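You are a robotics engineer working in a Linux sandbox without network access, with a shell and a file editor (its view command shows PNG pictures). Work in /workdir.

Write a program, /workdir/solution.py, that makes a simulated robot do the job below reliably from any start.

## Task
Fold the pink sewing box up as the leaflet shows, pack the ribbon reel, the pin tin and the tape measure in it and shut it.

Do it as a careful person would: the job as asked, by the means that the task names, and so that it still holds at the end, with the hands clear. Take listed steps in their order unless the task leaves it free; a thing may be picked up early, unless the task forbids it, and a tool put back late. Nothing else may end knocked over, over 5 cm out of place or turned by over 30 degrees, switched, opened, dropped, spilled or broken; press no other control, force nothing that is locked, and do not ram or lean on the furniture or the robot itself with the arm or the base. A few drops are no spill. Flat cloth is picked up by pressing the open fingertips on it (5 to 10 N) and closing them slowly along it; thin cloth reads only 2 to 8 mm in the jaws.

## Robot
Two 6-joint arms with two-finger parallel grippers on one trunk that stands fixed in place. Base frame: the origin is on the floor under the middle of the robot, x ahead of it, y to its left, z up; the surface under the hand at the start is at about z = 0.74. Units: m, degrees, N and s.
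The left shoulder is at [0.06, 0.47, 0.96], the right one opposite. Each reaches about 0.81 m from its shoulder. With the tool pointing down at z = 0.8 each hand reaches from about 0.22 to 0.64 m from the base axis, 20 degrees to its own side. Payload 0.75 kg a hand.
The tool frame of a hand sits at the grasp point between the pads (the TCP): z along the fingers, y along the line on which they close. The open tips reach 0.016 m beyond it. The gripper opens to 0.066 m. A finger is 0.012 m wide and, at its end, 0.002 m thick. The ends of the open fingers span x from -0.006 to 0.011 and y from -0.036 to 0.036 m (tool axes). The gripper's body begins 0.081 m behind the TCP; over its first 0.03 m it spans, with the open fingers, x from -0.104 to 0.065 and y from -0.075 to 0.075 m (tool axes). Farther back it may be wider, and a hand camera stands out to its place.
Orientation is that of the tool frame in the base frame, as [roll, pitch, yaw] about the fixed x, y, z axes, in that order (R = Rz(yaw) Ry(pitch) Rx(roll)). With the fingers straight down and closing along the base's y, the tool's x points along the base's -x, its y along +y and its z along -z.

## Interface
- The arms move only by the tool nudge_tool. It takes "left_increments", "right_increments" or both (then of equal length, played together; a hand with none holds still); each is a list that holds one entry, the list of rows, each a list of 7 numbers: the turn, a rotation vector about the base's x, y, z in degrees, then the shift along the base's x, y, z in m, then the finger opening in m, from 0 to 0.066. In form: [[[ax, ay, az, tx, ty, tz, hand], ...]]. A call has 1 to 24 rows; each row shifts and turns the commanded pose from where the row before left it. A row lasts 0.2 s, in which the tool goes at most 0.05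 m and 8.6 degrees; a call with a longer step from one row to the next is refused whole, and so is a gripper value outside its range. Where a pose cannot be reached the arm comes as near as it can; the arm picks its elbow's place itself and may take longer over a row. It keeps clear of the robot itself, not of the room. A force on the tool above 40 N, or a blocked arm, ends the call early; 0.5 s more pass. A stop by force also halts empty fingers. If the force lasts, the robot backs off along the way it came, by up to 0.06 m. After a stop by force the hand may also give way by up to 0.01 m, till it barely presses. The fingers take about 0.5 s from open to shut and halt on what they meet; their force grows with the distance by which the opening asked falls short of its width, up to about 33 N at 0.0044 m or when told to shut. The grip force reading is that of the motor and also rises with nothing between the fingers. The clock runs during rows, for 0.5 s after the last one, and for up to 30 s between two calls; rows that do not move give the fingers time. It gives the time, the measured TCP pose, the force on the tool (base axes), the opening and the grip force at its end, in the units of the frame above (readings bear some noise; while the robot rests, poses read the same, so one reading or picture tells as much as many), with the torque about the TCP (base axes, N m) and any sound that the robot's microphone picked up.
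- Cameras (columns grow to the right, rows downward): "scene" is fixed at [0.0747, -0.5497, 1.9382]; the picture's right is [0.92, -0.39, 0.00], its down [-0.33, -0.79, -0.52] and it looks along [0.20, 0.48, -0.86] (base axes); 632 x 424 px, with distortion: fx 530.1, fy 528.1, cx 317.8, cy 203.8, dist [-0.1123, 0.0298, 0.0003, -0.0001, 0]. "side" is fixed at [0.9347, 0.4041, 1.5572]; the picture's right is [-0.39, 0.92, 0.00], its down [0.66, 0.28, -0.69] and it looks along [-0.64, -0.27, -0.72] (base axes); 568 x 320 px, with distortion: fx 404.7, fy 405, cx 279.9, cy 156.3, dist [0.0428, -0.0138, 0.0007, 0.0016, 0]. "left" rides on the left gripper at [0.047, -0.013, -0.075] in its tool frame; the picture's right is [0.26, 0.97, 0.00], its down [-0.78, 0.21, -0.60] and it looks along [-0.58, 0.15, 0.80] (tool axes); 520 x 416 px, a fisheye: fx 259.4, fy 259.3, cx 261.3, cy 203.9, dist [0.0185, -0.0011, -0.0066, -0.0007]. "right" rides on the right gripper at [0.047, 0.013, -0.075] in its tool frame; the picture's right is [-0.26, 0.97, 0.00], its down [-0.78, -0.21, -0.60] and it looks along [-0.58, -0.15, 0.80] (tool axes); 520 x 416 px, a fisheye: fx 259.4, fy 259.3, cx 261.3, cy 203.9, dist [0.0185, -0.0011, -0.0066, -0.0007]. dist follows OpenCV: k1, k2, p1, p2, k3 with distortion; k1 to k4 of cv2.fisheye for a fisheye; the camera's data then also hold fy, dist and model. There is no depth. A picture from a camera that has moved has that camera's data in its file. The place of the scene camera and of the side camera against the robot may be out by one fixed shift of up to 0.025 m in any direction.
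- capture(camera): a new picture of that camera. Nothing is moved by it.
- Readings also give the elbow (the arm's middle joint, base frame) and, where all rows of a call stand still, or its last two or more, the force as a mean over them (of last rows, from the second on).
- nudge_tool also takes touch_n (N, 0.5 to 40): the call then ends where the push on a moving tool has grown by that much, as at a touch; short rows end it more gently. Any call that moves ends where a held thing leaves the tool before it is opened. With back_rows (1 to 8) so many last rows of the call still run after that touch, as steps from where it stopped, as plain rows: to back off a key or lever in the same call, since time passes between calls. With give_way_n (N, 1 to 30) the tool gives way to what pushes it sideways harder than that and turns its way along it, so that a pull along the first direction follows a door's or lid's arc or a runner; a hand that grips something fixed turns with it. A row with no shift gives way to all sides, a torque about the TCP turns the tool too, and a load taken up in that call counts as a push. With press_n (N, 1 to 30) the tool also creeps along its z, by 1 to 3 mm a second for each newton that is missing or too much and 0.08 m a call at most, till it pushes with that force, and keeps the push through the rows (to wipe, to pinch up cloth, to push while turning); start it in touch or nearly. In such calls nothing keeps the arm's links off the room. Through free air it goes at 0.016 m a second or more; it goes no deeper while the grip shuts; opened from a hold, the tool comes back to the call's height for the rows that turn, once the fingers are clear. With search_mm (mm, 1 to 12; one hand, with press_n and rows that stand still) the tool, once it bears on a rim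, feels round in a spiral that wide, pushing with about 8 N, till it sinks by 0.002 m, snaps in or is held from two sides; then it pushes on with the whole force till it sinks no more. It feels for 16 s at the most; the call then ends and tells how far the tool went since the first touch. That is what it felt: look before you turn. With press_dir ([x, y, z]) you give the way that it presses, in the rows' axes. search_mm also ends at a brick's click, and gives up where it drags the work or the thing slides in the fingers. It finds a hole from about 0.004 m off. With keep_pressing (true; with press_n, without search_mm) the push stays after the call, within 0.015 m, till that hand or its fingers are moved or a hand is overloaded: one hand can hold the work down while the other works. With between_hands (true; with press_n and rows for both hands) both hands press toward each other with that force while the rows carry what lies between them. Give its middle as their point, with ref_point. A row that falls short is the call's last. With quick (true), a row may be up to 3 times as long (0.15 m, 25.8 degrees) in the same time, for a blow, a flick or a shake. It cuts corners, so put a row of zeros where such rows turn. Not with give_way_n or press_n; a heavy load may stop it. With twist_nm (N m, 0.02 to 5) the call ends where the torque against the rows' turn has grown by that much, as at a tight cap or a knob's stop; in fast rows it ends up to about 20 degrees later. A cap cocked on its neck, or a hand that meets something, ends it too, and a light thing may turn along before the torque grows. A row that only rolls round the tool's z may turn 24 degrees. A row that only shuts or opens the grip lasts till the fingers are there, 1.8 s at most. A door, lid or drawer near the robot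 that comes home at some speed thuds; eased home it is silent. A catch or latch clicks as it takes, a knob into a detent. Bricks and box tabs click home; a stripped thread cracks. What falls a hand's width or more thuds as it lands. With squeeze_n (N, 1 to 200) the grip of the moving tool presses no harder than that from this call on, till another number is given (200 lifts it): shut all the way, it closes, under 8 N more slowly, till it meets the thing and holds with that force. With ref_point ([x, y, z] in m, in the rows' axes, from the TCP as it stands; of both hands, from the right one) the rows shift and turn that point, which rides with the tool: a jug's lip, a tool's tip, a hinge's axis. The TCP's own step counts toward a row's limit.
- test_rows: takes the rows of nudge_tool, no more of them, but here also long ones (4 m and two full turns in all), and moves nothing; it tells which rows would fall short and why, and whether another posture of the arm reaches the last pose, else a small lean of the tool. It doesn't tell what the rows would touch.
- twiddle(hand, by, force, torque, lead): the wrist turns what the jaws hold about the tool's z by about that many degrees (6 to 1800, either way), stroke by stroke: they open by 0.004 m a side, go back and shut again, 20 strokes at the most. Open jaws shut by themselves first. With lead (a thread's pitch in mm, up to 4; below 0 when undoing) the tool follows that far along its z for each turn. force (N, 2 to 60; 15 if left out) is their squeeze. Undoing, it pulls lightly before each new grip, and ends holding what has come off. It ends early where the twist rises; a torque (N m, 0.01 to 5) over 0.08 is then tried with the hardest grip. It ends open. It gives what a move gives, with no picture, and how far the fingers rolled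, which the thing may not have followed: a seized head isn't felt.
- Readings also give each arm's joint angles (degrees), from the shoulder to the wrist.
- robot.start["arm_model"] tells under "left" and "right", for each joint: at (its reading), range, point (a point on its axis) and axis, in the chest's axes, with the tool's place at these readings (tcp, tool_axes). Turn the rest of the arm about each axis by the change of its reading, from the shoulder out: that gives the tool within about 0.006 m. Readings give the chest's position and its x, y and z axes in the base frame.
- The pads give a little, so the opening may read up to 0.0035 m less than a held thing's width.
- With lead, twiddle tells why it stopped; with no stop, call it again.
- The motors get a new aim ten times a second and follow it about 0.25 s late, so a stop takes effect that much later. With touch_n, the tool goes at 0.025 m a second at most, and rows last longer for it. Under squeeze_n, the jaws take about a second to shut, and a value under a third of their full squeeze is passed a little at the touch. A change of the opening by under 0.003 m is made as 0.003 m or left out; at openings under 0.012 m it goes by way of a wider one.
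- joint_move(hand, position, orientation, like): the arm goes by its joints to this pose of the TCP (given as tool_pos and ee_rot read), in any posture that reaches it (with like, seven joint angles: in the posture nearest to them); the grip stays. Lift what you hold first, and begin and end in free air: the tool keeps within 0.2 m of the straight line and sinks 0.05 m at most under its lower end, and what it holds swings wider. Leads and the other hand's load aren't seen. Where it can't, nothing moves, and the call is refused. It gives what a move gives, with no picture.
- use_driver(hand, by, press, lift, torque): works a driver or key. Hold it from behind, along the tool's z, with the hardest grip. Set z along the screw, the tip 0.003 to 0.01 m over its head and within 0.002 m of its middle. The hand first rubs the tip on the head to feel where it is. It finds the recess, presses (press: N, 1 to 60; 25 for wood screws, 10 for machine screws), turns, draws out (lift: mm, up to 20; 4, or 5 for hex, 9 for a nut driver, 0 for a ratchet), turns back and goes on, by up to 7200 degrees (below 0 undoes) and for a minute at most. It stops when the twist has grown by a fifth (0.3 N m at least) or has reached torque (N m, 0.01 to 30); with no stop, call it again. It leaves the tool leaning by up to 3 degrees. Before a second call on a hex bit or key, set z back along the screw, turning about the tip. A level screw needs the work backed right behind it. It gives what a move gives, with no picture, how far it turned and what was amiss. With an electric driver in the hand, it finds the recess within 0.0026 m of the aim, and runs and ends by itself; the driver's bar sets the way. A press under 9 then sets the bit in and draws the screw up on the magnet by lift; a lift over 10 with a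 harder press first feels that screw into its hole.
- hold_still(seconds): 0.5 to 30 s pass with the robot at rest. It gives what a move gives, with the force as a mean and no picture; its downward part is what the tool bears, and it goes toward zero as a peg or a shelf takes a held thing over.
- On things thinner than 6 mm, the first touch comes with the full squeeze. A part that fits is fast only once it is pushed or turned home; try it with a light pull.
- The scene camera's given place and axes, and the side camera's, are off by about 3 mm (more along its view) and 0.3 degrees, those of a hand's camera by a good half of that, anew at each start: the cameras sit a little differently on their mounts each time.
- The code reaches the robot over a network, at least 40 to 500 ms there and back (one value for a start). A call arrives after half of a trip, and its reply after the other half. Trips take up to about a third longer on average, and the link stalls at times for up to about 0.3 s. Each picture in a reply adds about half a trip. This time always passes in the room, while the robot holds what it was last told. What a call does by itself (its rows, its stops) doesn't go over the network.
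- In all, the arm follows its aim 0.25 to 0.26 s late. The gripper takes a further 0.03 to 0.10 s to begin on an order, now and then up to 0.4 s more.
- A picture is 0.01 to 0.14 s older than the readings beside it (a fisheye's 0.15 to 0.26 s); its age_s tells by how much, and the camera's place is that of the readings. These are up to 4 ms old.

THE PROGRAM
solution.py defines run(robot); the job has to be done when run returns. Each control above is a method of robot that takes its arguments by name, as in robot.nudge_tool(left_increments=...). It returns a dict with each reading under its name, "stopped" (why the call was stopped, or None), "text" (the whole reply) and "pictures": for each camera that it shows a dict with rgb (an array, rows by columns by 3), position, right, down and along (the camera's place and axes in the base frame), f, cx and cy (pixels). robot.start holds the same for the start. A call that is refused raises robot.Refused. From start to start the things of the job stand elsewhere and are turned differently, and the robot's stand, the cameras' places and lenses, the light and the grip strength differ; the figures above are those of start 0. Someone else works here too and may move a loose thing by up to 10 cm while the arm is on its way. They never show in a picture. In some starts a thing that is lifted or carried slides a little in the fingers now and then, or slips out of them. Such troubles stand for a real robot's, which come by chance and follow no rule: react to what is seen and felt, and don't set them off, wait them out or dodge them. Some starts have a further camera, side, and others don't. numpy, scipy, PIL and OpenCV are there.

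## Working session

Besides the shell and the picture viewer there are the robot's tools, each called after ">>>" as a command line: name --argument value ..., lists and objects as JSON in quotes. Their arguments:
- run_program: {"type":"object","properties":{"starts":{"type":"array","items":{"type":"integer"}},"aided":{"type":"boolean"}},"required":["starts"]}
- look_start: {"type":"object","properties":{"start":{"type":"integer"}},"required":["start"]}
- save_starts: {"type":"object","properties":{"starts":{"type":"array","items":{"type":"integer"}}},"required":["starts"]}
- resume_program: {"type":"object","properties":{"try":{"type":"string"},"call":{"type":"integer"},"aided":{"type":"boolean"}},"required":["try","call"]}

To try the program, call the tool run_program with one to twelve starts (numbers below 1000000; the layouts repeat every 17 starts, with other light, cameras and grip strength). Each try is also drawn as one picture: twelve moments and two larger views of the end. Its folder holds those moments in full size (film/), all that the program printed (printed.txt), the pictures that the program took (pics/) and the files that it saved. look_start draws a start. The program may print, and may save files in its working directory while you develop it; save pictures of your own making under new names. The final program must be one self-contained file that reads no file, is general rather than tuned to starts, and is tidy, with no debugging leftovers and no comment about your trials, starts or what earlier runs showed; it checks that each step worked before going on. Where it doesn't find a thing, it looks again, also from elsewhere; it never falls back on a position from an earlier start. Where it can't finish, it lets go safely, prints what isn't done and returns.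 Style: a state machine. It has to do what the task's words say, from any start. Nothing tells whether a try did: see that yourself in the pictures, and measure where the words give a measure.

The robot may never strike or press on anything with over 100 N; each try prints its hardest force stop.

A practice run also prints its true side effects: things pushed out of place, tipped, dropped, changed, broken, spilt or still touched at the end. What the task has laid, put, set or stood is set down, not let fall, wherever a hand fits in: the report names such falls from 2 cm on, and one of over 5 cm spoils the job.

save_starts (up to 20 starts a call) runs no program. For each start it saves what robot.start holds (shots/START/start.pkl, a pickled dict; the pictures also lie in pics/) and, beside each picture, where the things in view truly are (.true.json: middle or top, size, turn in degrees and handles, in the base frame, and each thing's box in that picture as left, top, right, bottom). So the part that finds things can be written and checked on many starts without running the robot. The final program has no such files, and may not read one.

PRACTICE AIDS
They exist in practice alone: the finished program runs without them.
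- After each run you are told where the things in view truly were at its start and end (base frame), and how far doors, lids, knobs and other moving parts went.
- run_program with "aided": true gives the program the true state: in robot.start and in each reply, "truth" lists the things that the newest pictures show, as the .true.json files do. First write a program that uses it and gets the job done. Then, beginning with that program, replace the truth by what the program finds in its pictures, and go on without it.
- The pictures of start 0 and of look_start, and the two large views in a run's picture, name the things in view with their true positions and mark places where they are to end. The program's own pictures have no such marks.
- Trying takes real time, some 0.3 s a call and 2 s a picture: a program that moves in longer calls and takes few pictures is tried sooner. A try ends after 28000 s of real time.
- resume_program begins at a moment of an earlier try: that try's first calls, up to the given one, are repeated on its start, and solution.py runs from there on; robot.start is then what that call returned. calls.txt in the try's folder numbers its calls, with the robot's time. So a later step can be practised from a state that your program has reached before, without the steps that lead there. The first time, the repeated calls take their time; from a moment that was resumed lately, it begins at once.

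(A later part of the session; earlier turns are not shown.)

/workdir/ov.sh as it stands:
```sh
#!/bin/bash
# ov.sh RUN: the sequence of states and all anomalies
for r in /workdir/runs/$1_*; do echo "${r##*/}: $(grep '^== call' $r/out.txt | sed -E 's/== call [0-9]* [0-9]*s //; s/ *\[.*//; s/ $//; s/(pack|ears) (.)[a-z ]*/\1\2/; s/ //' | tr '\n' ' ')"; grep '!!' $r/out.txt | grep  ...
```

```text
truly, parts that move: pink sewing box left side turns from 90 (shut) to 0 (open) degrees: 0 at the start, 0 to 147.3 on the way, 89.4 at the end; pink sewing box left back ear turns from 90 (shut) to 0 (open) degrees: 0 at the start, -30.6 to 153.4 on the way, 90 at the end; pink sewing box left front ear turns from 90 (shut) to 0 (open) degrees: -0 at the start, -30.6 to 146 on the way, 89.6 at the end; pink sewing box back wall turns from 90 (shut) to 0 (open) degrees: -0 at the start, -2.3 to 90.5 on the way, 90.5 at the end; pink sewing box front wall turns from 90 (shut) to 0 (open) degrees: -0 at the start, -0 to 90.7 on the way, 89.5 at the end; pink sewing box inner wall turns from 90 (shut) to 0 (open) degrees: 0 at the start, 0 to 111.4 on the way, 98.5 at the end; pink sewing box wall top turns from 90 (shut) to 0 (open) degrees: -0 at the start, -0 to 101 on the way, 80.6 at the end; pink sewing box left lid wing turns from 90 (shut) to 0 (open) degrees: 0 at the start, 0 to 146.8 on the way, 87.9 at the end
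The box is folded, packed and shut.

start 38: the program ran to its end; ended at 726 s after 431 calls; force stops 0; side effects: none; picture: runs/044_start38/film.png
truly, at the start (base frame, m): pink sewing box middle [0.326, 0.126, 0.741], turned 20.0 degrees; ribbon reel middle [0.433, -0.242, 0.753], turned -54.0 degrees; pink sewing box inside top [0.326, 0.128, 0.743], turned 20.0 degrees; pin tin middle [0.373, -0.303, 0.753], turned -40.0 degrees; tape measure middle [0.316, -0.365, 0.753], turned -34.0 degrees; notions tray middle [0.373, -0.303, 0.744], turned -44.0 degrees; pink sewing box left front ear middle [0.259, -0.029, 0.741], turned to -0.0 degrees (shut 90.0, open 0.0); pink sewing box front wall middle [0.368, 0.012, 0.741], turned to -0.0 degrees (shut 90.0, open 0.0); pink sewing box wall top middle [0.378, -0.014, 0.741], turned to -0.0 degrees (shut 90.0, open 0.0); pink sewing box left side middle [0.217, 0.086, 0.741], turned to 0.0 degrees (shut 90.0, open 0.0); pink sewing box inner wall middle [0.387, -0.04, 0.741], turned to 0.0 degrees (shut 90.0, open 0.0); red test lead middle [0.702, -0.304, 0.758]; black test lead middle [0.705, -0.386, 0.758]; blue test lead middle [0.709, -0.325, 0.754]; pink sewing box right front ear middle [0.477, 0.051, 0.741], turned to -0.0 degrees (shut 90.0, open 0.0); yellow test lead middle [0.709, -0.284, 0.753]
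truly, at the end (base frame, m): pink sewing box middle [0.353, 0.029, 0.742], turned 13.0 degrees; ribbon reel middle [0.433, -0.242, 0.753], turned -54.0 degrees; pink sewing box inside top [0.352, 0.031, 0.743], turned 13.0 degrees; pin tin middle [0.373, -0.303, 0.753], turned -40.0 degrees; tape measure middle [0.316, -0.365, 0.753], turned -34.0 degrees; notions tray middle [0.373, -0.303, 0.744], turned -44.0 degrees; pink sewing box left side middle [0.264, 0.008, 0.766], turned to 89.9 degrees (shut 90.0, open 0.0); pink sewing box wall top middle [0.374, -0.062, 0.791], turned to 83.1 degrees (shut 90.0, open 0.0); pink sewing box left back ear middle [0.268, 0.106, 0.766], turned to 87.6 degrees (shut 90.0, open 0.0); pink sewing box inner wall middle [0.374, -0.058, 0.767], turned to 96.0 degrees (shut 90.0, open 0.0); pink sewing box front wall middle [0.375, -0.065, 0.766], turned to 89.5 degrees (shut 90.0, open 0.0); pink sewing box right back ear middle [0.393, 0.135, 0.766], turned to 89.8 degrees (shut 90.0, open 0.0); pink sewing box right side middle [0.442, 0.051, 0.766], turned to 90.0 degrees (shut 90.0, open 0.0); pink sewing box back wall middle [0.324, 0.147, 0.742], turned to -0.0 degrees (shut 90.0, open 0.0); pink sewing box lid middle [0.297, 0.26, 0.741], turned to 0.0 degrees (shut 90.0, open 0.0); pink sewing box left lid wing middle [0.193, 0.239, 0.742], turned to 0.1 degrees (shut 90.0, open 0.0)
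truly, parts that move: pink sewing box left front ear turns from 90 (shut) to 0 (open) degrees: -0 at the start, -27.9 to 143.7 on the way, 89.6 at the end; pink sewing box front wall turns from 90 (shut) to 0 (open) degrees: -0 at the start, -0 to 90.9 on the way, 89.5 at the end; pink sewing box wall top turns from 90 (shut) to 0 (open) degrees: -0 at the start, -0.3 to 97.4 on the way, 83.1 at the end; pink sewing box left side turns from 90 (shut) to 0 (open) degrees: 0 at the start, 0 to 146.5 on the way, 89.9 at the end; pink sewing box inner wall turns from 90 (shut) to 0 (open) degrees: 0 at the start, -0.1 to 109.2 on the way, 96 at the end; pink sewing box right front ear turns from 90 (shut) to 0 (open) degrees: -0 at the start, -27.9 to 137.3 on the way, 89.6 at the end; pink sewing box right back ear turns from 90 (shut) to 0 (open) degrees: 0 at the start, -27.9 to 153.4 on the way, 89.8 at the end; pink sewing box back wall turns from 90 (shut) to 0 (open) degrees: -0 at the start, -3.2 to 8.4 on the way, -0 at the end
Not finished. This step and those after it are not done: back

start 39: the program ran to its end; ended at 923 s after 466 calls; force stops 0; side effects: sewing box is still touched; sewing box front is still touched; sewing box inner is still touched; picture: runs/044_start39/film.png
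truly, at the start (base frame, m): pink sewing box middle [0.355, 0.1, 0.741], turned 15.0 degrees; ribbon reel middle [0.288, -0.29, 0.753], turned 64.0 degrees; pink sewing box inside top [0.354, 0.101, 0.743], turned 15.0 degrees; pin tin middle [0.37, -0.313, 0.753], turned 78.0 degrees; tape measure middle [0.452, -0.334, 0.753], turned 84.0 degrees; pink sewing box left front ear middle [0.275, -0.049, 0.741], turned to -0.0 degrees (shut 90.0, open 0.0); pink sewing box left side middle [0.243, 0.069, 0.741], turned to 0.0 degrees (shut 90.0, open 0.0); pink sewing box front wall middle [0.386, -0.017, 0.741], turned to -0.0 degrees (shut 90.0, open 0.0); pink sewing box wall top middle [0.394, -0.044, 0.741], turned to -0.0 degrees (shut 90.0, open 0.0); pink sewing box inner wall middle [0.401, -0.071, 0.741], turned to 0.0 degrees (shut 90.0, open 0.0); notions tray middle [0.37, -0.313, 0.744], turned 74.0 degrees; pink sewing box left back ear middle [0.211, 0.186, 0.741], turned to 0.0 degrees (shut 90.0, open 0.0); pink sewing box right front ear middle [0.499, 0.012, 0.741], turned to -0.0 degrees (shut 90.0, open 0.0); pink sewing box back wall middle [0.323, 0.217, 0.741], turned to -0.0 degrees (shut 90.0, open 0.0); pink sewing box right side middle [0.467, 0.13, 0.741], turned to 0.0 degrees (shut 90.0, open 0.0); pink sewing box right back ear middle [0.435, 0.247, 0.741], turned to 0.0 degrees (shut 90.0, open 0.0)
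truly, at the end (base frame, m): pink sewing box middle [0.385, 0.051, 0.741], turned 19.0 degrees; ribbon reel middle [0.288, -0.29, 0.753], turned 64.0 degrees; pink sewing box inside top [0.384, 0.052, 0.743], turned 19.0 degrees; pin tin middle [0.37, -0.313, 0.753], turned 78.0 degrees; tape measure middle [0.452, -0.334, 0.753], turned 84.0 degrees; pink sewing box inner wall middle [0.414, -0.035, 0.77], turned to 119.0 degrees (shut 90.0, open 0.0); pink sewing box front wall middle [0.416, -0.041, 0.766], turned to 90.5 degrees (shut 90.0, open 0.0); pink sewing box wall top middle [0.415, -0.037, 0.792], turned to 60.5 degrees (shut 90.0, open 0.0); pink sewing box back wall middle [0.346, 0.166, 0.741], turned to 0.0 degrees (shut 90.0, open 0.0); pink sewing box left front ear middle [0.356, -0.058, 0.766], turned to 90.0 degrees (shut 90.0, open 0.0); pink sewing box left back ear middle [0.294, 0.119, 0.766], turned to 87.8 degrees (shut 90.0, open 0.0); pink sewing box right back ear middle [0.416, 0.161, 0.766], turned to 88.0 degrees (shut 90.0, open 0.0); pink sewing box left side middle [0.298, 0.021, 0.766], turned to 89.6 degrees (shut 90.0, open 0.0); pink sewing box right side middle [0.472, 0.08, 0.766], turned to 89.5 degrees (shut 90.0, open 0.0); pink sewing box lid middle [0.309, 0.275, 0.741], turned to -0.0 degrees (shut 90.0, open 0.0); pink sewing box left lid wing middle [0.207, 0.244, 0.742], turned to 1.1 degrees (shut 90.0, open 0.0)
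truly, parts that move: pink sewing box left front ear turns from 90 (shut) to 0 (open) degrees: -0 at the start, -30.3 to 141.6 on the way, 90 at the end; pink sewing box left side turns from 90 (shut) to 0 (open) degrees: 0 at the start, 0 to 147.3 on the way, 89.6 at the end; pink sewing box front wall turns from 90 (shut) to 0 (open) degrees: -0 at the start, -0 to 90.6 on the way, 90.5 at the end; pink sewing box wall top turns from 90 (shut) to 0 (open) degrees: -0 at the start, -1.2 to 60.6 on the way, 60.5 at the end; pink sewing box inner wall turns from 90 (shut) to 0 (open) degrees: 0 at the start, -0.9 to 129.6 on the way, 119 at the end; pink sewing box left back ear turns from 90 (shut) to 0 (open) degrees: 0 at the start, -30.3 to 151 on the way, 87.8 at the end; pink sewing box right front ear turns from 90 (shut) to 0 (open) degrees: -0 at the start, -27.9 to 142.1 on the way, 90 at the end; pink sewing box back wall turns from 90 (shut) to 0 (open) degrees: -0 at the start, -0.1 to 8.6 on the way, 0 at the end
wrap: the tabs did not click home
wrap: the tabs did not click home
wrap: the tabs did not click home
wrap: the tabs did not click home

start 40: the program ran to its end; ended at 980 s after 534 calls; force stops 0; side effects: notions tray was pushed out of place; picture: runs/044_start40/film.png
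truly, at the start (base frame, m): pink sewing box middle [0.477, 0.201, 0.741], turned -2.0 degrees; ribbon reel middle [0.358, -0.129, 0.753], turned 55.0 degrees; pink sewing box inside top [0.477, 0.203, 0.743], turned -2.0 degrees; pin tin middle [0.435, -0.164, 0.753], turned 69.0 degrees; tape measure middle [0.513, -0.197, 0.753], turned 75.0 degrees; pink sewing box left front ear middle [0.357, 0.084, 0.741], turned to -0.0 degrees (shut 90.0, open 0.0); pink sewing box left side middle [0.361, 0.206, 0.741], turned to 0.0 degrees (shut 90.0, open 0.0); pink sewing box front wall middle [0.473, 0.08, 0.741], turned to -0.0 degrees (shut 90.0, open 0.0); pink sewing box wall top middle [0.472, 0.052, 0.741], turned to -0.0 degrees (shut 90.0, open 0.0); pink sewing box inner wall middle [0.471, 0.025, 0.741], turned to 0.0 degrees (shut 90.0, open 0.0); notions tray middle [0.435, -0.164, 0.744], turned 65.0 degrees; pink sewing box left back ear middle [0.366, 0.327, 0.741], turned to 0.0 degrees (shut 90.0, open 0.0); pink sewing box back wall middle [0.482, 0.323, 0.741], turned to -0.0 degrees (shut 90.0, open 0.0); pink sewing box right front ear middle [0.589, 0.075, 0.741], turned to -0.0 degrees (shut 90.0, open 0.0); pink sewing box right side middle [0.593, 0.197, 0.741], turned to 0.0 degrees (shut 90.0, open 0.0); pink sewing box left lid wing middle [0.381, 0.446, 0.741], turned to 0.0 degrees (shut 90.0, open 0.0)
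truly, at the end (base frame, m): pink sewing box middle [0.407, 0.051, 0.741], turned 13.0 degrees; ribbon reel middle [0.448, 0.041, 0.752], turned 56.0 degrees; pink sewing box inside top [0.407, 0.053, 0.743], turned 13.0 degrees; pin tin middle [0.377, 0.019, 0.752], turned 18.0 degrees; tape measure middle [0.385, 0.093, 0.752], turned 164.0 degrees; pink sewing box lid flap middle [0.35, 0.31, 0.911], turned to 69.0 degrees (shut 90.0, open 0.0); pink sewing box left side middle [0.318, 0.031, 0.766], turned to 89.9 degrees (shut 90.0, open 0.0); pink sewing box right lid wing middle [0.451, 0.26, 0.848], turned to 86.1 degrees (shut 90.0, open 0.0); pink sewing box wall top middle [0.427, -0.04, 0.791], turned to 80.8 degrees (shut 90.0, open 0.0); pink sewing box left back ear middle [0.324, 0.128, 0.766], turned to 90.5 degrees (shut 90.0, open 0.0); pink sewing box lid middle [0.363, 0.251, 0.831], turned to 7.4 degrees (shut 90.0, open 0.0); pink sewing box left lid wing middle [0.279, 0.222, 0.848], turned to 85.4 degrees (shut 90.0, open 0.0); pink sewing box inner wall middle [0.427, -0.036, 0.767], turned to 98.2 degrees (shut 90.0, open 0.0); pink sewing box front wall middle [0.428, -0.043, 0.766], turned to 89.5 degrees (shut 90.0, open 0.0); pink sewing box back wall middle [0.382, 0.165, 0.756], turned to 34.9 degrees (shut 90.0, open 0.0); pink sewing box right back ear middle [0.45, 0.155, 0.766], turned to 91.9 degrees (shut 90.0, open 0.0)
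truly, parts that move: pink sewing box left front ear turns from 90 (shut) to 0 (open) degrees: -0 at the start, -35.3 to 142.2 on the way, 89.6 at the end; pink sewing box left side turns from 90 (shut) to 0 (open) degrees: 0 at the start, 0 to 148.3 on the way, 89.9 at the end; pink sewing box front wall turns from 90 (shut) to 0 (open) degrees: -0 at the start, -0.1 to 90.7 on the way, 89.5 at the end; pink sewing box wall top turns from 90 (shut) to 0 (open) degrees: -0 at the start, -0.4 to 96.9 on the way, 80.8 at the end; pink sewing box inner wall turns from 90 (shut) to 0 (open) degrees: 0 at the start, -1.2 to 109.8 on the way, 98.2 at the end; pink sewing box left back ear turns from 90 (shut) to 0 (open) degrees: 0 at the start, -35.2 to 154.4 on the way, 90.5 at the end; pink sewing box back wall turns from 90 (shut) to 0 (open) degrees: -0 at the start, -2.4 to 90.5 on the way, 34.9 at the end; pink sewing box right front ear turns from 90 (shut) to 0 (open) degrees: -0 at the start, -25.7 to 134.6 on the way, 89.6 at the end
pack: the tape measure is not in its place
pack: not found: tape measure
pack: not found: tape measure
pack: not found: tape measure

start 43: the program ran to its end; ended at 877 s after 495 calls; force stops 0; side effects: none; picture: runs/044_start43/film.png
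truly, at the start (base frame, m): pink sewing box middle [0.355, 0.049, 0.741], turned -3.0 degrees; ribbon reel middle [0.357, -0.297, 0.753], turned 52.0 degrees; pink sewing box inside top [0.355, 0.051, 0.743], turned -3.0 degrees; pin tin middle [0.432, -0.336, 0.753], turned 66.0 degrees; tape measure middle [0.508, -0.373, 0.753], turned 72.0 degrees; notions tray middle [0.432, -0.336, 0.744], turned 62.0 degrees; pink sewing box left side middle [0.239, 0.055, 0.741], turned to 0.0 degrees (shut 90.0, open 0.0); pink sewing box back wall middle [0.361, 0.17, 0.741], turned to -0.0 degrees (shut 90.0, open 0.0); pink sewing box right side middle [0.471, 0.043, 0.741], turned to 0.0 degrees (shut 90.0, open 0.0); pink sewing box front wall middle [0.348, -0.072, 0.741], turned to -0.0 degrees (shut 90.0, open 0.0); pink sewing box wall top middle [0.347, -0.1, 0.741], turned to -0.0 degrees (shut 90.0, open 0.0); pink sewing box left back ear middle [0.245, 0.176, 0.741], turned to 0.0 degrees (shut 90.0, open 0.0); pink sewing box left front ear middle [0.232, -0.067, 0.741], turned to -0.0 degrees (shut 90.0, open 0.0); pink sewing box right back ear middle [0.476, 0.164, 0.741], turned to 0.0 degrees (shut 90.0, open 0.0); pink sewing box right front ear middle [0.464, -0.079, 0.741], turned to -0.0 degrees (shut 90.0, open 0.0); pink sewing box inner wall middle [0.346, -0.127, 0.741], turned to 0.0 degrees (shut 90.0, open 0.0)
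truly, at the end (base frame, m): pink sewing box inside top [0.402, 0.046, 0.743], turned 12.0 degrees; pink sewing box lid middle [0.402, 0.049, 0.787], turned to 91.6 degrees (shut 90.0, open 0.0); notions tray middle [0.432, -0.336, 0.744], turned 62.0 degrees; pink sewing box left lid wing middle [0.316, 0.028, 0.768], turned to 87.9 degrees (shut 90.0, open 0.0); pink sewing box left side middle [0.313, 0.026, 0.766], turned to 89.4 degrees (shut 90.0, open 0.0); pink sewing box wall top middle [0.422, -0.047, 0.791], turned to 80.3 degrees (shut 90.0, open 0.0); pink sewing box back wall middle [0.383, 0.139, 0.766], turned to 90.5 degrees (shut 90.0, open 0.0); pink sewing box inner wall middle [0.421, -0.043, 0.768], turned to 98.7 degrees (shut 90.0, open 0.0); pink sewing box front wall middle [0.422, -0.05, 0.766], turned to 89.5 degrees (shut 90.0, open 0.0); pink sewing box right lid wing middle [0.488, 0.064, 0.768], turned to 87.9 degrees (shut 90.0, open 0.0); pink sewing box right side middle [0.492, 0.063, 0.766], turned to 89.4 degrees (shut 90.0, open 0.0); sewing box leaflet middle [0.679, 0.109, 0.873], turned -106.0 degrees; red test lead middle [0.719, -0.312, 0.758]; yellow test lead middle [0.725, -0.291, 0.753]; blue test lead middle [0.726, -0.332, 0.754]; black test lead middle [0.725, -0.393, 0.758]
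truly, parts that move: pink sewing box left side turns from 90 (shut) to 0 (open) degrees: 0 at the start, 0 to 145 on the way, 89.4 at the end; pink sewing box back wall turns from 90 (shut) to 0 (open) degrees: -0 at the start, -2.2 to 90.5 on the way, 90.5 at the end; pink sewing box right side turns from 90 (shut) to 0 (open) degrees: 0 at the start, 0 to 146.2 on the way, 89.4 at the end; pink sewing box front wall turns from 90 (shut) to 0 (open) degrees: -0 at the start, -0 to 90.7 on the way, 89.5 at the end; pink sewing box wall top turns from 90 (shut) to 0 (open) degrees: -0 at the start, -1.2 to 97.3 on the way, 80.3 at the end; pink sewing box left back ear turns from 90 (shut) to 0 (open) degrees: 0 at the start, -24.7 to 152 on the way, 90 at the end; pink sewing box left front ear turns from 90 (shut) to 0 (open) degrees: -0 at the start, -24.7 to 144.4 on the way, 89.6 at the end; pink sewing box right back ear turns from 90 (shut) to 0 (open) degrees: 0 at the start, -27.9 to 155.9 on the way, 91 at the end
The box is folded, packed and shut.

start 45: the program ran to its end; ended at 1075 s after 562 calls; force stops 0; side effects: none; picture: runs/044_start45/film.png
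truly, at the start (base frame, m): pink sewing box middle [0.459, 0.173, 0.741], turned -8.0 degrees; ribbon reel middle [0.335, -0.174, 0.753], turned 77.0 degrees; pink sewing box inside top [0.46, 0.174, 0.743], turned -8.0 degrees; pin tin middle [0.419, -0.179, 0.753], turned 91.0 degrees; tape measure middle [0.504, -0.181, 0.753], turned 97.0 degrees; pink sewing box left side middle [0.344, 0.188, 0.741], turned to 0.0 degrees (shut 90.0, open 0.0); pink sewing box left front ear middle [0.328, 0.066, 0.741], turned to -0.0 degrees (shut 90.0, open 0.0); pink sewing box front wall middle [0.444, 0.052, 0.741], turned to -0.0 degrees (shut 90.0, open 0.0); notions tray middle [0.419, -0.179, 0.744], turned 87.0 degrees; pink sewing box wall top middle [0.44, 0.025, 0.741], turned to -0.0 degrees (shut 90.0, open 0.0); pink sewing box inner wall middle [0.436, -0.002, 0.741], turned to 0.0 degrees (shut 90.0, open 0.0); pink sewing box left back ear middle [0.36, 0.307, 0.741], turned to 0.0 degrees (shut 90.0, open 0.0); pink sewing box back wall middle [0.475, 0.293, 0.741], turned to -0.0 degrees (shut 90.0, open 0.0); pink sewing box right side middle [0.575, 0.157, 0.741], turned to 0.0 degrees (shut 90.0, open 0.0); pink sewing box right front ear middle [0.558, 0.036, 0.741], turned to -0.0 degrees (shut 90.0, open 0.0); pink sewing box right back ear middle [0.59, 0.277, 0.741], turned to 0.0 degrees (shut 90.0, open 0.0)
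truly, at the end (base frame, m): pink sewing box inside top [0.399, 0.082, 0.743], turned 10.0 degrees; pink sewing box lid middle [0.398, 0.086, 0.787], turned to 93.1 degrees (shut 90.0, open 0.0); notions tray middle [0.418, -0.174, 0.744], turned 85.0 degrees; pink sewing box left lid wing middle [0.312, 0.067, 0.768], turned to 87.9 degrees (shut 90.0, open 0.0); pink sewing box left side middle [0.309, 0.064, 0.766], turned to 89.5 degrees (shut 90.0, open 0.0); pink sewing box wall top middle [0.416, -0.012, 0.791], turned to 81.8 degrees (shut 90.0, open 0.0); pink sewing box back wall middle [0.382, 0.175, 0.766], turned to 89.0 degrees (shut 90.0, open 0.0); pink sewing box inner wall middle [0.415, -0.008, 0.767], turned to 97.3 degrees (shut 90.0, open 0.0); pink sewing box front wall middle [0.417, -0.015, 0.766], turned to 89.5 degrees (shut 90.0, open 0.0); pink sewing box right side middle [0.49, 0.096, 0.766], turned to 89.5 degrees (shut 90.0, open 0.0)
truly, parts that move: pink sewing box left side turns from 90 (shut) to 0 (open) degrees: 0 at the start, 0 to 144.1 on the way, 89.5 at the end; pink sewing box left front ear turns from 90 (shut) to 0 (open) degrees: -0 at the start, -22.5 to 150.7 on the way, 89.6 at the end; pink sewing box front wall turns from 90 (shut) to 0 (open) degrees: -0 at the start, -0 to 90.6 on the way, 89.5 at the end; pink sewing box wall top turns from 90 (shut) to 0 (open) degrees: -0 at the start, -0.1 to 99 on the way, 81.8 at the end; pink sewing box inner wall turns from 90 (shut) to 0 (open) degrees: 0 at the start, -1.5 to 109.9 on the way, 97.3 at the end; pink sewing box left back ear turns from 90 (shut) to 0 (open) degrees: 0 at the start, -22.5 to 153.2 on the way, 90.9 at the end; pink sewing box back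 wall turns from 90 (shut) to 0 (open) degrees: -0 at the start, -2.3 to 90.5 on the way, 89 at the end; pink sewing box right side turns from 90 (shut) to 0 (open) degrees: 0 at the start, 0 to 144.8 on the way, 89.5 at the end
The box is folded, packed and shut.

start 47: the program ran to its end; ended at 982 s after 560 calls; force stops 0; side effects: none; picture: runs/044_start47/film.png
truly, at the start (base frame, m): pink sewing box middle [0.35, 0.156, 0.741], turned 28.0 degrees; ribbon reel middle [0.476, -0.2, 0.753], turned -51.0 degrees; pink sewing box inside top [0.349, 0.158, 0.743], turned 28.0 degrees; pin tin middle [0.42, -0.264, 0.753], turned -37.0 degrees; tape measure middle [0.367, -0.33, 0.753], turned -31.0 degrees; notions tray middle [0.42, -0.264, 0.744], turned -41.0 degrees; pink sewing box left side middle [0.247, 0.102, 0.741], turned to 0.0 degrees (shut 90.0, open 0.0); pink sewing box left front ear middle [0.305, -0.006, 0.741], turned to -0.0 degrees (shut 90.0, open 0.0); pink sewing box front wall middle [0.407, 0.049, 0.741], turned to -0.0 degrees (shut 90.0, open 0.0); pink sewing box wall top middle [0.42, 0.025, 0.741], turned to -0.0 degrees (shut 90.0, open 0.0); pink sewing box inner wall middle [0.433, 0.0, 0.741], turned to 0.0 degrees (shut 90.0, open 0.0); pink sewing box left back ear middle [0.191, 0.208, 0.741], turned to 0.0 degrees (shut 90.0, open 0.0); pink sewing box back wall middle [0.293, 0.263, 0.741], turned to -0.0 degrees (shut 90.0, open 0.0); pink sewing box right side middle [0.452, 0.211, 0.741], turned to 0.0 degrees (shut 90.0, open 0.0); pink sewing box right front ear middle [0.51, 0.103, 0.741], turned to -0.0 degrees (shut 90.0, open 0.0); pink sewing box right back ear middle [0.395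, 0.317, 0.741], turned to 0.0 degrees (shut 90.0, open 0.0)
truly, at the end (base frame, m): pink sewing box middle [0.39, 0.05, 0.741], turned 13.0 degrees; ribbon reel middle [0.431, 0.038, 0.752], turned -41.0 degrees; pink sewing box inside top [0.39, 0.051, 0.743], turned 13.0 degrees; pin tin middle [0.357, 0.015, 0.752], turned 18.0 degrees; tape measure middle [0.367, 0.093, 0.752], turned 88.0 degrees; pink sewing box left back ear middle [0.306, 0.127, 0.766], turned to 87.1 degrees (shut 90.0, open 0.0); pink sewing box back wall middle [0.364, 0.163, 0.756], turned to 34.7 degrees (shut 90.0, open 0.0); pink sewing box left side middle [0.301, 0.029, 0.766], turned to 89.3 degrees (shut 90.0, open 0.0); pink sewing box right back ear middle [0.432, 0.155, 0.766], turned to 90.0 degrees (shut 90.0, open 0.0); pink sewing box right side middle [0.48, 0.071, 0.766], turned to 89.3 degrees (shut 90.0, open 0.0); pink sewing box lid flap middle [0.33, 0.306, 0.913], turned to 68.8 degrees (shut 90.0, open 0.0); pink sewing box wall top middle [0.412, -0.041, 0.791], turned to 82.3 degrees (shut 90.0, open 0.0); pink sewing box inner wall middle [0.411, -0.038, 0.767], turned to 96.8 degrees (shut 90.0, open 0.0); pink sewing box front wall middle [0.413, -0.045, 0.766], turned to 89.5 degrees (shut 90.0, open 0.0); pink sewing box lid middle [0.344, 0.248, 0.832], turned to 8.3 degrees (shut 90.0, open 0.0); pink sewing box left lid wing middle [0.261, 0.218, 0.848], turned to 86.9 degrees (shut 90.0, open 0.0)
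truly, parts that move: pink sewing box left side turns from 90 (shut) to 0 (open) degrees: 0 at the start, 0 to 143.2 on the way, 89.3 at the end; pink sewing box left front ear turns from 90 (shut) to 0 (open) degrees: -0 at the start, -20 to 140.4 on the way, 89.6 at the end; pink sewing box front wall turns from 90 (shut) to 0 (open) degrees: -0 at the start, -0 to 90.9 on the way, 89.5 at the end; pink sewing box wall top turns from 90 (shut) to 0 (open) degrees: -0 at the start, -0 to 97 on the way, 82.3 at the end; pink sewing box inner wall turns from 90 (shut) to 0 (open) degrees: 0 at the start, -1.6 to 109.8 on the way, 96.8 at the end; pink sewing box left back ear turns from 90 (shut) to 0 (open) degrees: 0 at the start, -20 to 146.7 on the way, 87.1 at the end; pink sewing box back wall turns from 90 (shut) to 0 (open) degrees: -0 at the start, -2.3 to 90.5 on the way, 34.7 at the end; pink sewing box right side turns from 90 (shut) to 0 (open) degrees: 0 at the start, 0 to 142.6 on the way, 89.3 at the end
pack: the tape measure is not in its place
pack: the tape measure is not where it was
pack: the tape measure is not where it was
pack: the tape measure is not where it was

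start 48: the program ran to its end; ended at 929 s after 560 calls; force stops 0; side effects: none; picture: runs/044_start48/film.png
truly, at the start (base frame, m): pink sewing box middle [0.478, 0.197, 0.741], turned -1.0 degrees; ribbon reel middle [0.31, -0.194, 0.753], turned 94.0 degrees; pink sewing box inside top [0.478, 0.198, 0.743], turned -1.0 degrees; pin tin middle [0.393, -0.173, 0.753], turned 108.0 degrees; tape measure middle [0.474, -0.149, 0.753], turned 114.0 degrees; pink sewing box left front ear middle [0.359, 0.077, 0.741], turned to -0.0 degrees (shut 90.0, open 0.0); pink sewing box left side middle [0.361, 0.199, 0.741], turned to 0.0 degrees (shut 90.0, open 0.0); notions tray middle [0.393, -0.173, 0.744], turned 104.0 degrees; pink sewing box front wall middle [0.475, 0.075, 0.741], turned to -0.0 degrees (shut 90.0, open 0.0); pink sewing box wall top middle [0.474, 0.048, 0.741], turned to -0.0 degrees (shut 90.0, open 0.0); pink sewing box inner wall middle [0.474, 0.02, 0.741], turned to 0.0 degrees (shut 90.0, open 0.0); pink sewing box left back ear middle [0.364, 0.32, 0.741], turned to 0.0 degrees (shut 90.0, open 0.0); pink sewing box back wall middle [0.48, 0.318, 0.741], turned to -0.0 degrees (shut 90.0, open 0.0); pink sewing box right front ear middle [0.591, 0.072, 0.741], turned to -0.0 degrees (shut 90.0, open 0.0); pink sewing box right side middle [0.594, 0.194, 0.741], turned to 0.0 degrees (shut 90.0, open 0.0); pink sewing box left lid wing middle [0.377, 0.44, 0.741], turned to 0.0 degrees (shut 90.0, open 0.0)
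truly, at the end (base frame, m): pink sewing box inside top [0.41, 0.069, 0.743], turned 14.0 degrees; pink sewing box lid middle [0.409, 0.072, 0.787], turned to 91.8 degrees (shut 90.0, open 0.0); notions tray middle [0.389, -0.172, 0.744], turned 103.0 degrees; pink sewing box left lid wing middle [0.324, 0.049, 0.768], turned to 87.9 degrees (shut 90.0, open 0.0); pink sewing box left side middle [0.321, 0.046, 0.766], turned to 89.5 degrees (shut 90.0, open 0.0); pink sewing box wall top middle [0.432, -0.023, 0.791], turned to 84.0 degrees (shut 90.0, open 0.0); pink sewing box back wall middle [0.387, 0.161, 0.766], turned to 90.3 degrees (shut 90.0, open 0.0); pink sewing box inner wall middle [0.432, -0.019, 0.767], turned to 95.1 degrees (shut 90.0, open 0.0); pink sewing box front wall middle [0.433, -0.026, 0.766], turned to 89.4 degrees (shut 90.0, open 0.0); pink sewing box right side middle [0.499, 0.09, 0.766], turned to 89.4 degrees (shut 90.0, open 0.0)
truly, parts that move: pink sewing box left front ear turns from 90 (shut) to 0 (open) degrees: -0 at the start, -17.6 to 154.5 on the way, 89.6 at the end; pink sewing box left side turns from 90 (shut) to 0 (open) degrees: 0 at the start, 0 to 142.4 on the way, 89.5 at the end; pink sewing box front wall turns from 90 (shut) to 0 (open) degrees: -0 at the start, -0.1 to 90.7 on the way, 89.4 at the end; pink sewing box wall top turns from 90 (shut) to 0 (open) degrees: -0 at the start, -0 to 97.9 on the way, 84 at the end; pink sewing box inner wall turns from 90 (shut) to 0 (open) degrees: 0 at the start, -1.5 to 111.2 on the way, 95.1 at the end; pink sewing box left back ear turns from 90 (shut) to 0 (open) degrees: 0 at the start, -17.6 to 157.1 on the way, 92.5 at the end; pink sewing box back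 wall turns from 90 (shut) to 0 (open) degrees: -0 at the start, -2.3 to 90.5 on the way, 90.3 at the end; pink sewing box right front ear turns from 90 (shut) to 0 (open) degrees: -0 at the start, -27.9 to 133.6 on the way, 89.6 at the end
The box is folded, packed and shut.

start 49: the program ran to its end; ended at 905 s after 492 calls; force stops 0; side effects: sewing box is still touched; sewing box front is still touched; sewing box inner is still touched; picture: runs/044_start49/film.png
truly, at the start (base frame, m): pink sewing box middle [0.403, 0.082, 0.741], turned -2.0 degrees; ribbon reel middle [0.492, -0.251, 0.753], turned -86.0 degrees; pink sewing box inside top [0.404, 0.084, 0.743], turned -2.0 degrees; pin tin middle [0.409, -0.272, 0.753], turned -72.0 degrees; tape measure middle [0.328, -0.295, 0.753], turned -66.0 degrees; notions tray middle [0.409, -0.272, 0.744], turned -76.0 degrees; pink sewing box left side middle [0.287, 0.086, 0.741], turned to 0.0 degrees (shut 90.0, open 0.0); pink sewing box front wall middle [0.399, -0.039, 0.741], turned to -0.0 degrees (shut 90.0, open 0.0); pink sewing box left front ear middle [0.283, -0.037, 0.741], turned to -0.0 degrees (shut 90.0, open 0.0); pink sewing box wall top middle [0.399, -0.067, 0.741], turned to -0.0 degrees (shut 90.0, open 0.0); pink sewing box back wall middle [0.407, 0.203, 0.741], turned to -0.0 degrees (shut 90.0, open 0.0); pink sewing box left back ear middle [0.292, 0.206, 0.741], turned to 0.0 degrees (shut 90.0, open 0.0); pink sewing box inner wall middle [0.398, -0.095, 0.741], turned to 0.0 degrees (shut 90.0, open 0.0); pink sewing box right side middle [0.52, 0.078, 0.741], turned to 0.0 degrees (shut 90.0, open 0.0); pink sewing box right front ear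 middle [0.515, -0.044, 0.741], turned to -0.0 degrees (shut 90.0, open 0.0); pink sewing box right back ear middle [0.523, 0.199, 0.741], turned to 0.0 degrees (shut 90.0, open 0.0)
truly, at the end (base frame, m): pink sewing box middle [0.404, 0.057, 0.741], turned 17.0 degrees; ribbon reel middle [0.492, -0.251, 0.753], turned -86.0 degrees; pink sewing box inside top [0.404, 0.059, 0.743], turned 17.0 degrees; pin tin middle [0.409, -0.272, 0.753], turned -72.0 degrees; tape measure middle [0.328, -0.295, 0.753], turned -66.0 degrees; pink sewing box inner wall middle [0.43, -0.029, 0.77], turned to 119.1 degrees (shut 90.0, open 0.0); pink sewing box front wall middle [0.432, -0.035, 0.766], turned to 90.5 degrees (shut 90.0, open 0.0); pink sewing box wall top middle [0.431, -0.032, 0.792], turned to 60.4 degrees (shut 90.0, open 0.0); pink sewing box back wall middle [0.369, 0.173, 0.741], turned to 0.0 degrees (shut 90.0, open 0.0); pink sewing box left front ear middle [0.371, -0.05, 0.767], turned to 90.0 degrees (shut 90.0, open 0.0); pink sewing box right front ear middle [0.491, -0.014, 0.767], turned to 90.0 degrees (shut 90.0, open 0.0); pink sewing box right back ear middle [0.439, 0.164, 0.767], turned to 92.4 degrees (shut 90.0, open 0.0); pink sewing box left back ear middle [0.315, 0.128, 0.767], turned to 89.9 degrees (shut 90.0, open 0.0); pink sewing box right side middle [0.492, 0.084, 0.766], turned to 88.5 degrees (shut 90.0, open 0.0); pink sewing box left side middle [0.316, 0.03, 0.766], turned to 88.5 degrees (shut 90.0, open 0.0); pink sewing box lid middle [0.335, 0.284, 0.741], turned to -0.0 degrees (shut 90.0, open 0.0)
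truly, parts that move: pink sewing box left side turns from 90 (shut) to 0 (open) degrees: 0 at the start, 0 to 145.9 on the way, 88.5 at the end; pink sewing box front wall turns from 90 (shut) to 0 (open) degrees: -0 at the start, -0 to 90.7 on the way, 90.5 at the end; pink sewing box left front ear turns from 90 (shut) to 0 (open) degrees: -0 at the start, -27.3 to 141.7 on the way, 90 at the end; pink sewing box wall top turns from 90 (shut) to 0 (open) degrees: -0 at the start, -0 to 60.5 on the way, 60.4 at the end; pink sewing box back wall turns from 90 (shut) to 0 (open) degrees: -0 at the start, -0.1 to 8.8 on the way, 0 at the end; pink sewing box left back ear turns from 90 (shut) to 0 (open) degrees: 0 at the start, -27.3 to 154.5 on the way, 89.9 at the end; pink sewing box inner wall turns from 90 (shut) to 0 (open) degrees: 0 at the start, 0 to 134.1 on the way, 119.1 at the end; pink sewing box right side turns from 90 (shut) to 0 (open) degrees: 0 at the start, 0 to 146 on the way, 88.5 at the end
wrap: the tabs did not click home
wrap: the tabs did not click home
wrap: the inner wall did not come home
wrap: the tabs did not click home

start 50: the program ran to its end; ended at 888 s after 518 calls; force stops 0; side effects: notions tray was pushed out of place; sewing box is still touched; sewing box front is still touched; sewing box inner is still touched; sewing box back is still touched; picture: runs/044_start50/film.png
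truly, at the start (base frame, m): pink sewing box middle [0.5, 0.267, 0.741], turned -9.0 degrees; ribbon reel middle [0.505, -0.165, 0.753], turned -133.0 degrees; pink sewing box inside top [0.5, 0.268, 0.743], turned -9.0 degrees; pin tin middle [0.434, -0.118, 0.753], turned -119.0 degrees; tape measure middle [0.362, -0.074, 0.753], turned -113.0 degrees; pink sewing box left front ear middle [0.367, 0.163, 0.741], turned to -0.0 degrees (shut 90.0, open 0.0); pink sewing box left side middle [0.385, 0.284, 0.741], turned to 0.0 degrees (shut 90.0, open 0.0); notions tray middle [0.434, -0.118, 0.744], turned -123.0 degrees; pink sewing box front wall middle [0.482, 0.147, 0.741], turned to -0.0 degrees (shut 90.0, open 0.0); pink sewing box wall top middle [0.478, 0.119, 0.741], turned to -0.0 degrees (shut 90.0, open 0.0); pink sewing box inner wall middle [0.474, 0.092, 0.741], turned to 0.0 degrees (shut 90.0, open 0.0); pink sewing box left back ear middle [0.403, 0.403, 0.741], turned to 0.0 degrees (shut 90.0, open 0.0); pink sewing box right front ear middle [0.597, 0.128, 0.741], turned to -0.0 degrees (shut 90.0, open 0.0); pink sewing box back wall middle [0.518, 0.387, 0.741], turned to -0.0 degrees (shut 90.0, open 0.0); pink sewing box right side middle [0.615, 0.249, 0.741], turned to 0.0 degrees (shut 90.0, open 0.0); pink sewing box right back ear middle [0.633, 0.369, 0.741], turned to 0.0 degrees (shut 90.0, open 0.0)
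truly, at the end (base frame, m): pink sewing box middle [0.417, 0.062, 0.742], turned 11.0 degrees; ribbon reel middle [0.503, -0.293, 0.753], turned -134.0 degrees; pink sewing box inside top [0.417, 0.063, 0.744], turned 11.0 degrees; pin tin middle [0.433, -0.245, 0.753], turned -120.0 degrees; tape measure middle [0.361, -0.201, 0.753], turned -114.0 degrees; pink sewing box front wall middle [0.436, -0.033, 0.768], turned to 90.5 degrees (shut 90.0, open 0.0); pink sewing box inner wall middle [0.433, -0.02, 0.777], turned to 137.6 degrees (shut 90.0, open 0.0); pink sewing box wall top middle [0.435, -0.031, 0.796], turned to 16.7 degrees (shut 90.0, open 0.0); pink sewing box back wall middle [0.395, 0.181, 0.741], turned to 0.5 degrees (shut 90.0, open 0.0); pink sewing box right front ear middle [0.496, -0.018, 0.768], turned to 90.0 degrees (shut 90.0, open 0.0); pink sewing box left back ear middle [0.336, 0.144, 0.766], turned to 85.1 degrees (shut 90.0, open 0.0); pink sewing box right back ear middle [0.462, 0.167, 0.766], turned to 87.1 degrees (shut 90.0, open 0.0); pink sewing box left front ear middle [0.374, -0.041, 0.768], turned to 90.0 degrees (shut 90.0, open 0.0); pink sewing box right side middle [0.507, 0.079, 0.767], turned to 90.0 degrees (shut 90.0, open 0.0); pink sewing box left side middle [0.327, 0.045, 0.767], turned to 90.0 degrees (shut 90.0, open 0.0); pink sewing box lid middle [0.373, 0.295, 0.741], turned to -0.0 degrees (shut 90.0, open 0.0)
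truly, parts that move: pink sewing box left front ear turns from 90 (shut) to 0 (open) degrees: -0 at the start, -19.9 to 152 on the way, 90 at the end; pink sewing box left side turns from 90 (shut) to 0 (open) degrees: 0 at the start, 0 to 143.2 on the way, 90 at the end; pink sewing box front wall turns from 90 (shut) to 0 (open) degrees: -0 at the start, -0 to 90.8 on the way, 90.5 at the end; pink sewing box wall top turns from 90 (shut) to 0 (open) degrees: -0 at the start, -1.6 to 20.6 on the way, 16.7 at the end; pink sewing box inner wall turns from 90 (shut) to 0 (open) degrees: 0 at the start, 0 to 139.5 on the way, 137.6 at the end; pink sewing box left back ear turns from 90 (shut) to 0 (open) degrees: 0 at the start, -19.8 to 159.2 on the way, 85.1 at the end; pink sewing box right front ear turns from 90 (shut) to 0 (open) degrees: -0 at the start, -26.4 to 136.1 on the way, 90 at the end; pink sewing box back wall turns from 90 (shut) to 0 (open) degrees: -0 at the start, -2.3 to 8.6 on the way, 0.5 at the end
wrap: the inner wall did not come home
wrap: the inner wall did not come home
wrap: the inner wall did not come home
wrap: the inner wall did not come home
```

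```bash
cd /workdir; ./ov.sh 044 2>&1 | cut -c1-260 | head -120
```

```text
044_start35: calibrate survey slide crease-1 slide crease1 side1 slide side-1 slide earsb earsf square1 front knee slide slide wrap recover slide wrap recover wrap recover slide wrap recover 
   !! FAULT wrap the tabs did not click home [1429, 1462]
   !! FAULT wrap the inner wall did not come home [1428, 1448]
   !! FAULT wrap the inner wall did not come home [1428, 1448]
   !! FAULT wrap the inner wall did not come home [1428, 1448]
044_start36: calibrate survey slide slide crease-1 crease1 side1 side-1 earsb earsf square1 front front knee slide slide wrap back wing1 wing-1 flap packr packp packt shut 
   !! STOP 326 
044_start37: calibrate survey slide crease-1 slide crease1 side1 slide side-1 slide slide earsb earsf square1 front knee slide slide slide slide wrap back wing1 wing-1 flap packr packp packt shut 
   !! STOP 377 
044_start38: calibrate survey slide crease-1 slide crease1 side1 slide side-1 slide slide earsb earsf square1 front knee slide slide wrap back back back back recover 
044_start39: calibrate survey slide crease-1 crease1 side1 side-1 slide slide earsb earsf square1 front knee slide slide wrap recover slide wrap recover wrap recover wrap recover 
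   !! FAULT wrap the tabs did not click home [1429, 1462]
   !! FAULT wrap the tabs did not click home [1429, 1462]
   !! FAULT wrap the tabs did not click home [1429, 1462]
   !! FAULT wrap the tabs did not click home [1429, 1462]
044_start40: calibrate survey drag slide slide crease-1 slide slide crease1 side1 slide side-1 slide earsb earsf square1 front knee slide slide wrap back wing1 wing-1 flap packr packp packt recover packt recover packt recover packt recover 
   !! FAULT pack tape measure the tape measure is not in its place [1635]
   !! FAULT pack tape measure not found: tape measure [1593, 1150]
   !! FAULT pack tape measure not found: tape measure [1593, 1150]
   !! FAULT pack tape measure not found: tape measure [1593, 1150]
044_start43: calibrate survey slide slide crease-1 crease1 side1 side-1 slide earsb earsf square1 front knee slide slide wrap back wing1 wing-1 flap packr packp packt shut 
   choose hold_down<ears:1317 right [0 -60 30 -121] 0 things 
   !! STOP 320 
044_start45: calibrate survey slide slide crease-1 slide slide crease1 side1 slide side-1 slide earsb earsf square1 square-1 front front knee slide slide wrap back wing1 wing-1 flap packr packp packt shut 
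   choose ears:1312 right [0 45 -110 45] -0 reach 
044_start47: calibrate survey slide slide crease-1 slide crease1 side1 slide side-1 slide slide earsb earsb earsf square1 front knee slide slide wrap back wing1 wing-1 flap packr packp packt recover packt recover packt recover packt recover 
   !! FAULT pack tape measure the tape measure is not in its place [1635]
   !! FAULT pack tape measure the tape measure is not where it was [1598]
   !! FAULT pack tape measure the tape measure is not where it was [1598]
   !! FAULT pack tape measure the tape measure is not where it was [1598]
044_start48: calibrate survey slide slide crease-1 slide crease1 side1 slide side-1 slide earsb earsf square1 square-1 front front knee slide slide wrap back wing1 wing-1 flap packr packp packt shut 
   !! STOP 384 
044_start49: calibrate survey slide slide crease-1 slide crease1 side1 slide side-1 slide earsb earsf square1 front knee slide slide slide wrap recover wrap recover wrap recover slide wrap recover 
   choose hold_down<ears:1317 right [0 -60 30 -140] 2 things 
   !! STOP 333 
   !! STOP 336 
   !! FAULT wrap the tabs did not click home [1429, 1462]
   !! FAULT wrap the tabs did not click home [1429, 1462]
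   !! FAULT wrap the inner wall did not come home [1428, 1448]
   !! FAULT wrap the tabs did not click home [1429, 1462]
044_start50: calibrate survey drag slide slide slide crease-1 slide crease1 side1 slide side-1 slide earsb earsf square1 square-1 front knee slide slide wrap recover wrap recover slide wrap recover wrap recover 
   choose ears:1312 right [0 50 -108 45] -0 reach 
   !! FAULT wrap the inner wall did not come home [1428, 1448]
   !! STOP 424 
   !! FAULT wrap the inner wall did not come home [1428, 1448]
   !! FAULT wrap the inner wall did not come home [1428, 1448]
   !! STOP 503 
   !! FAULT wrap the inner wall did not come home [1428, 1448]
```

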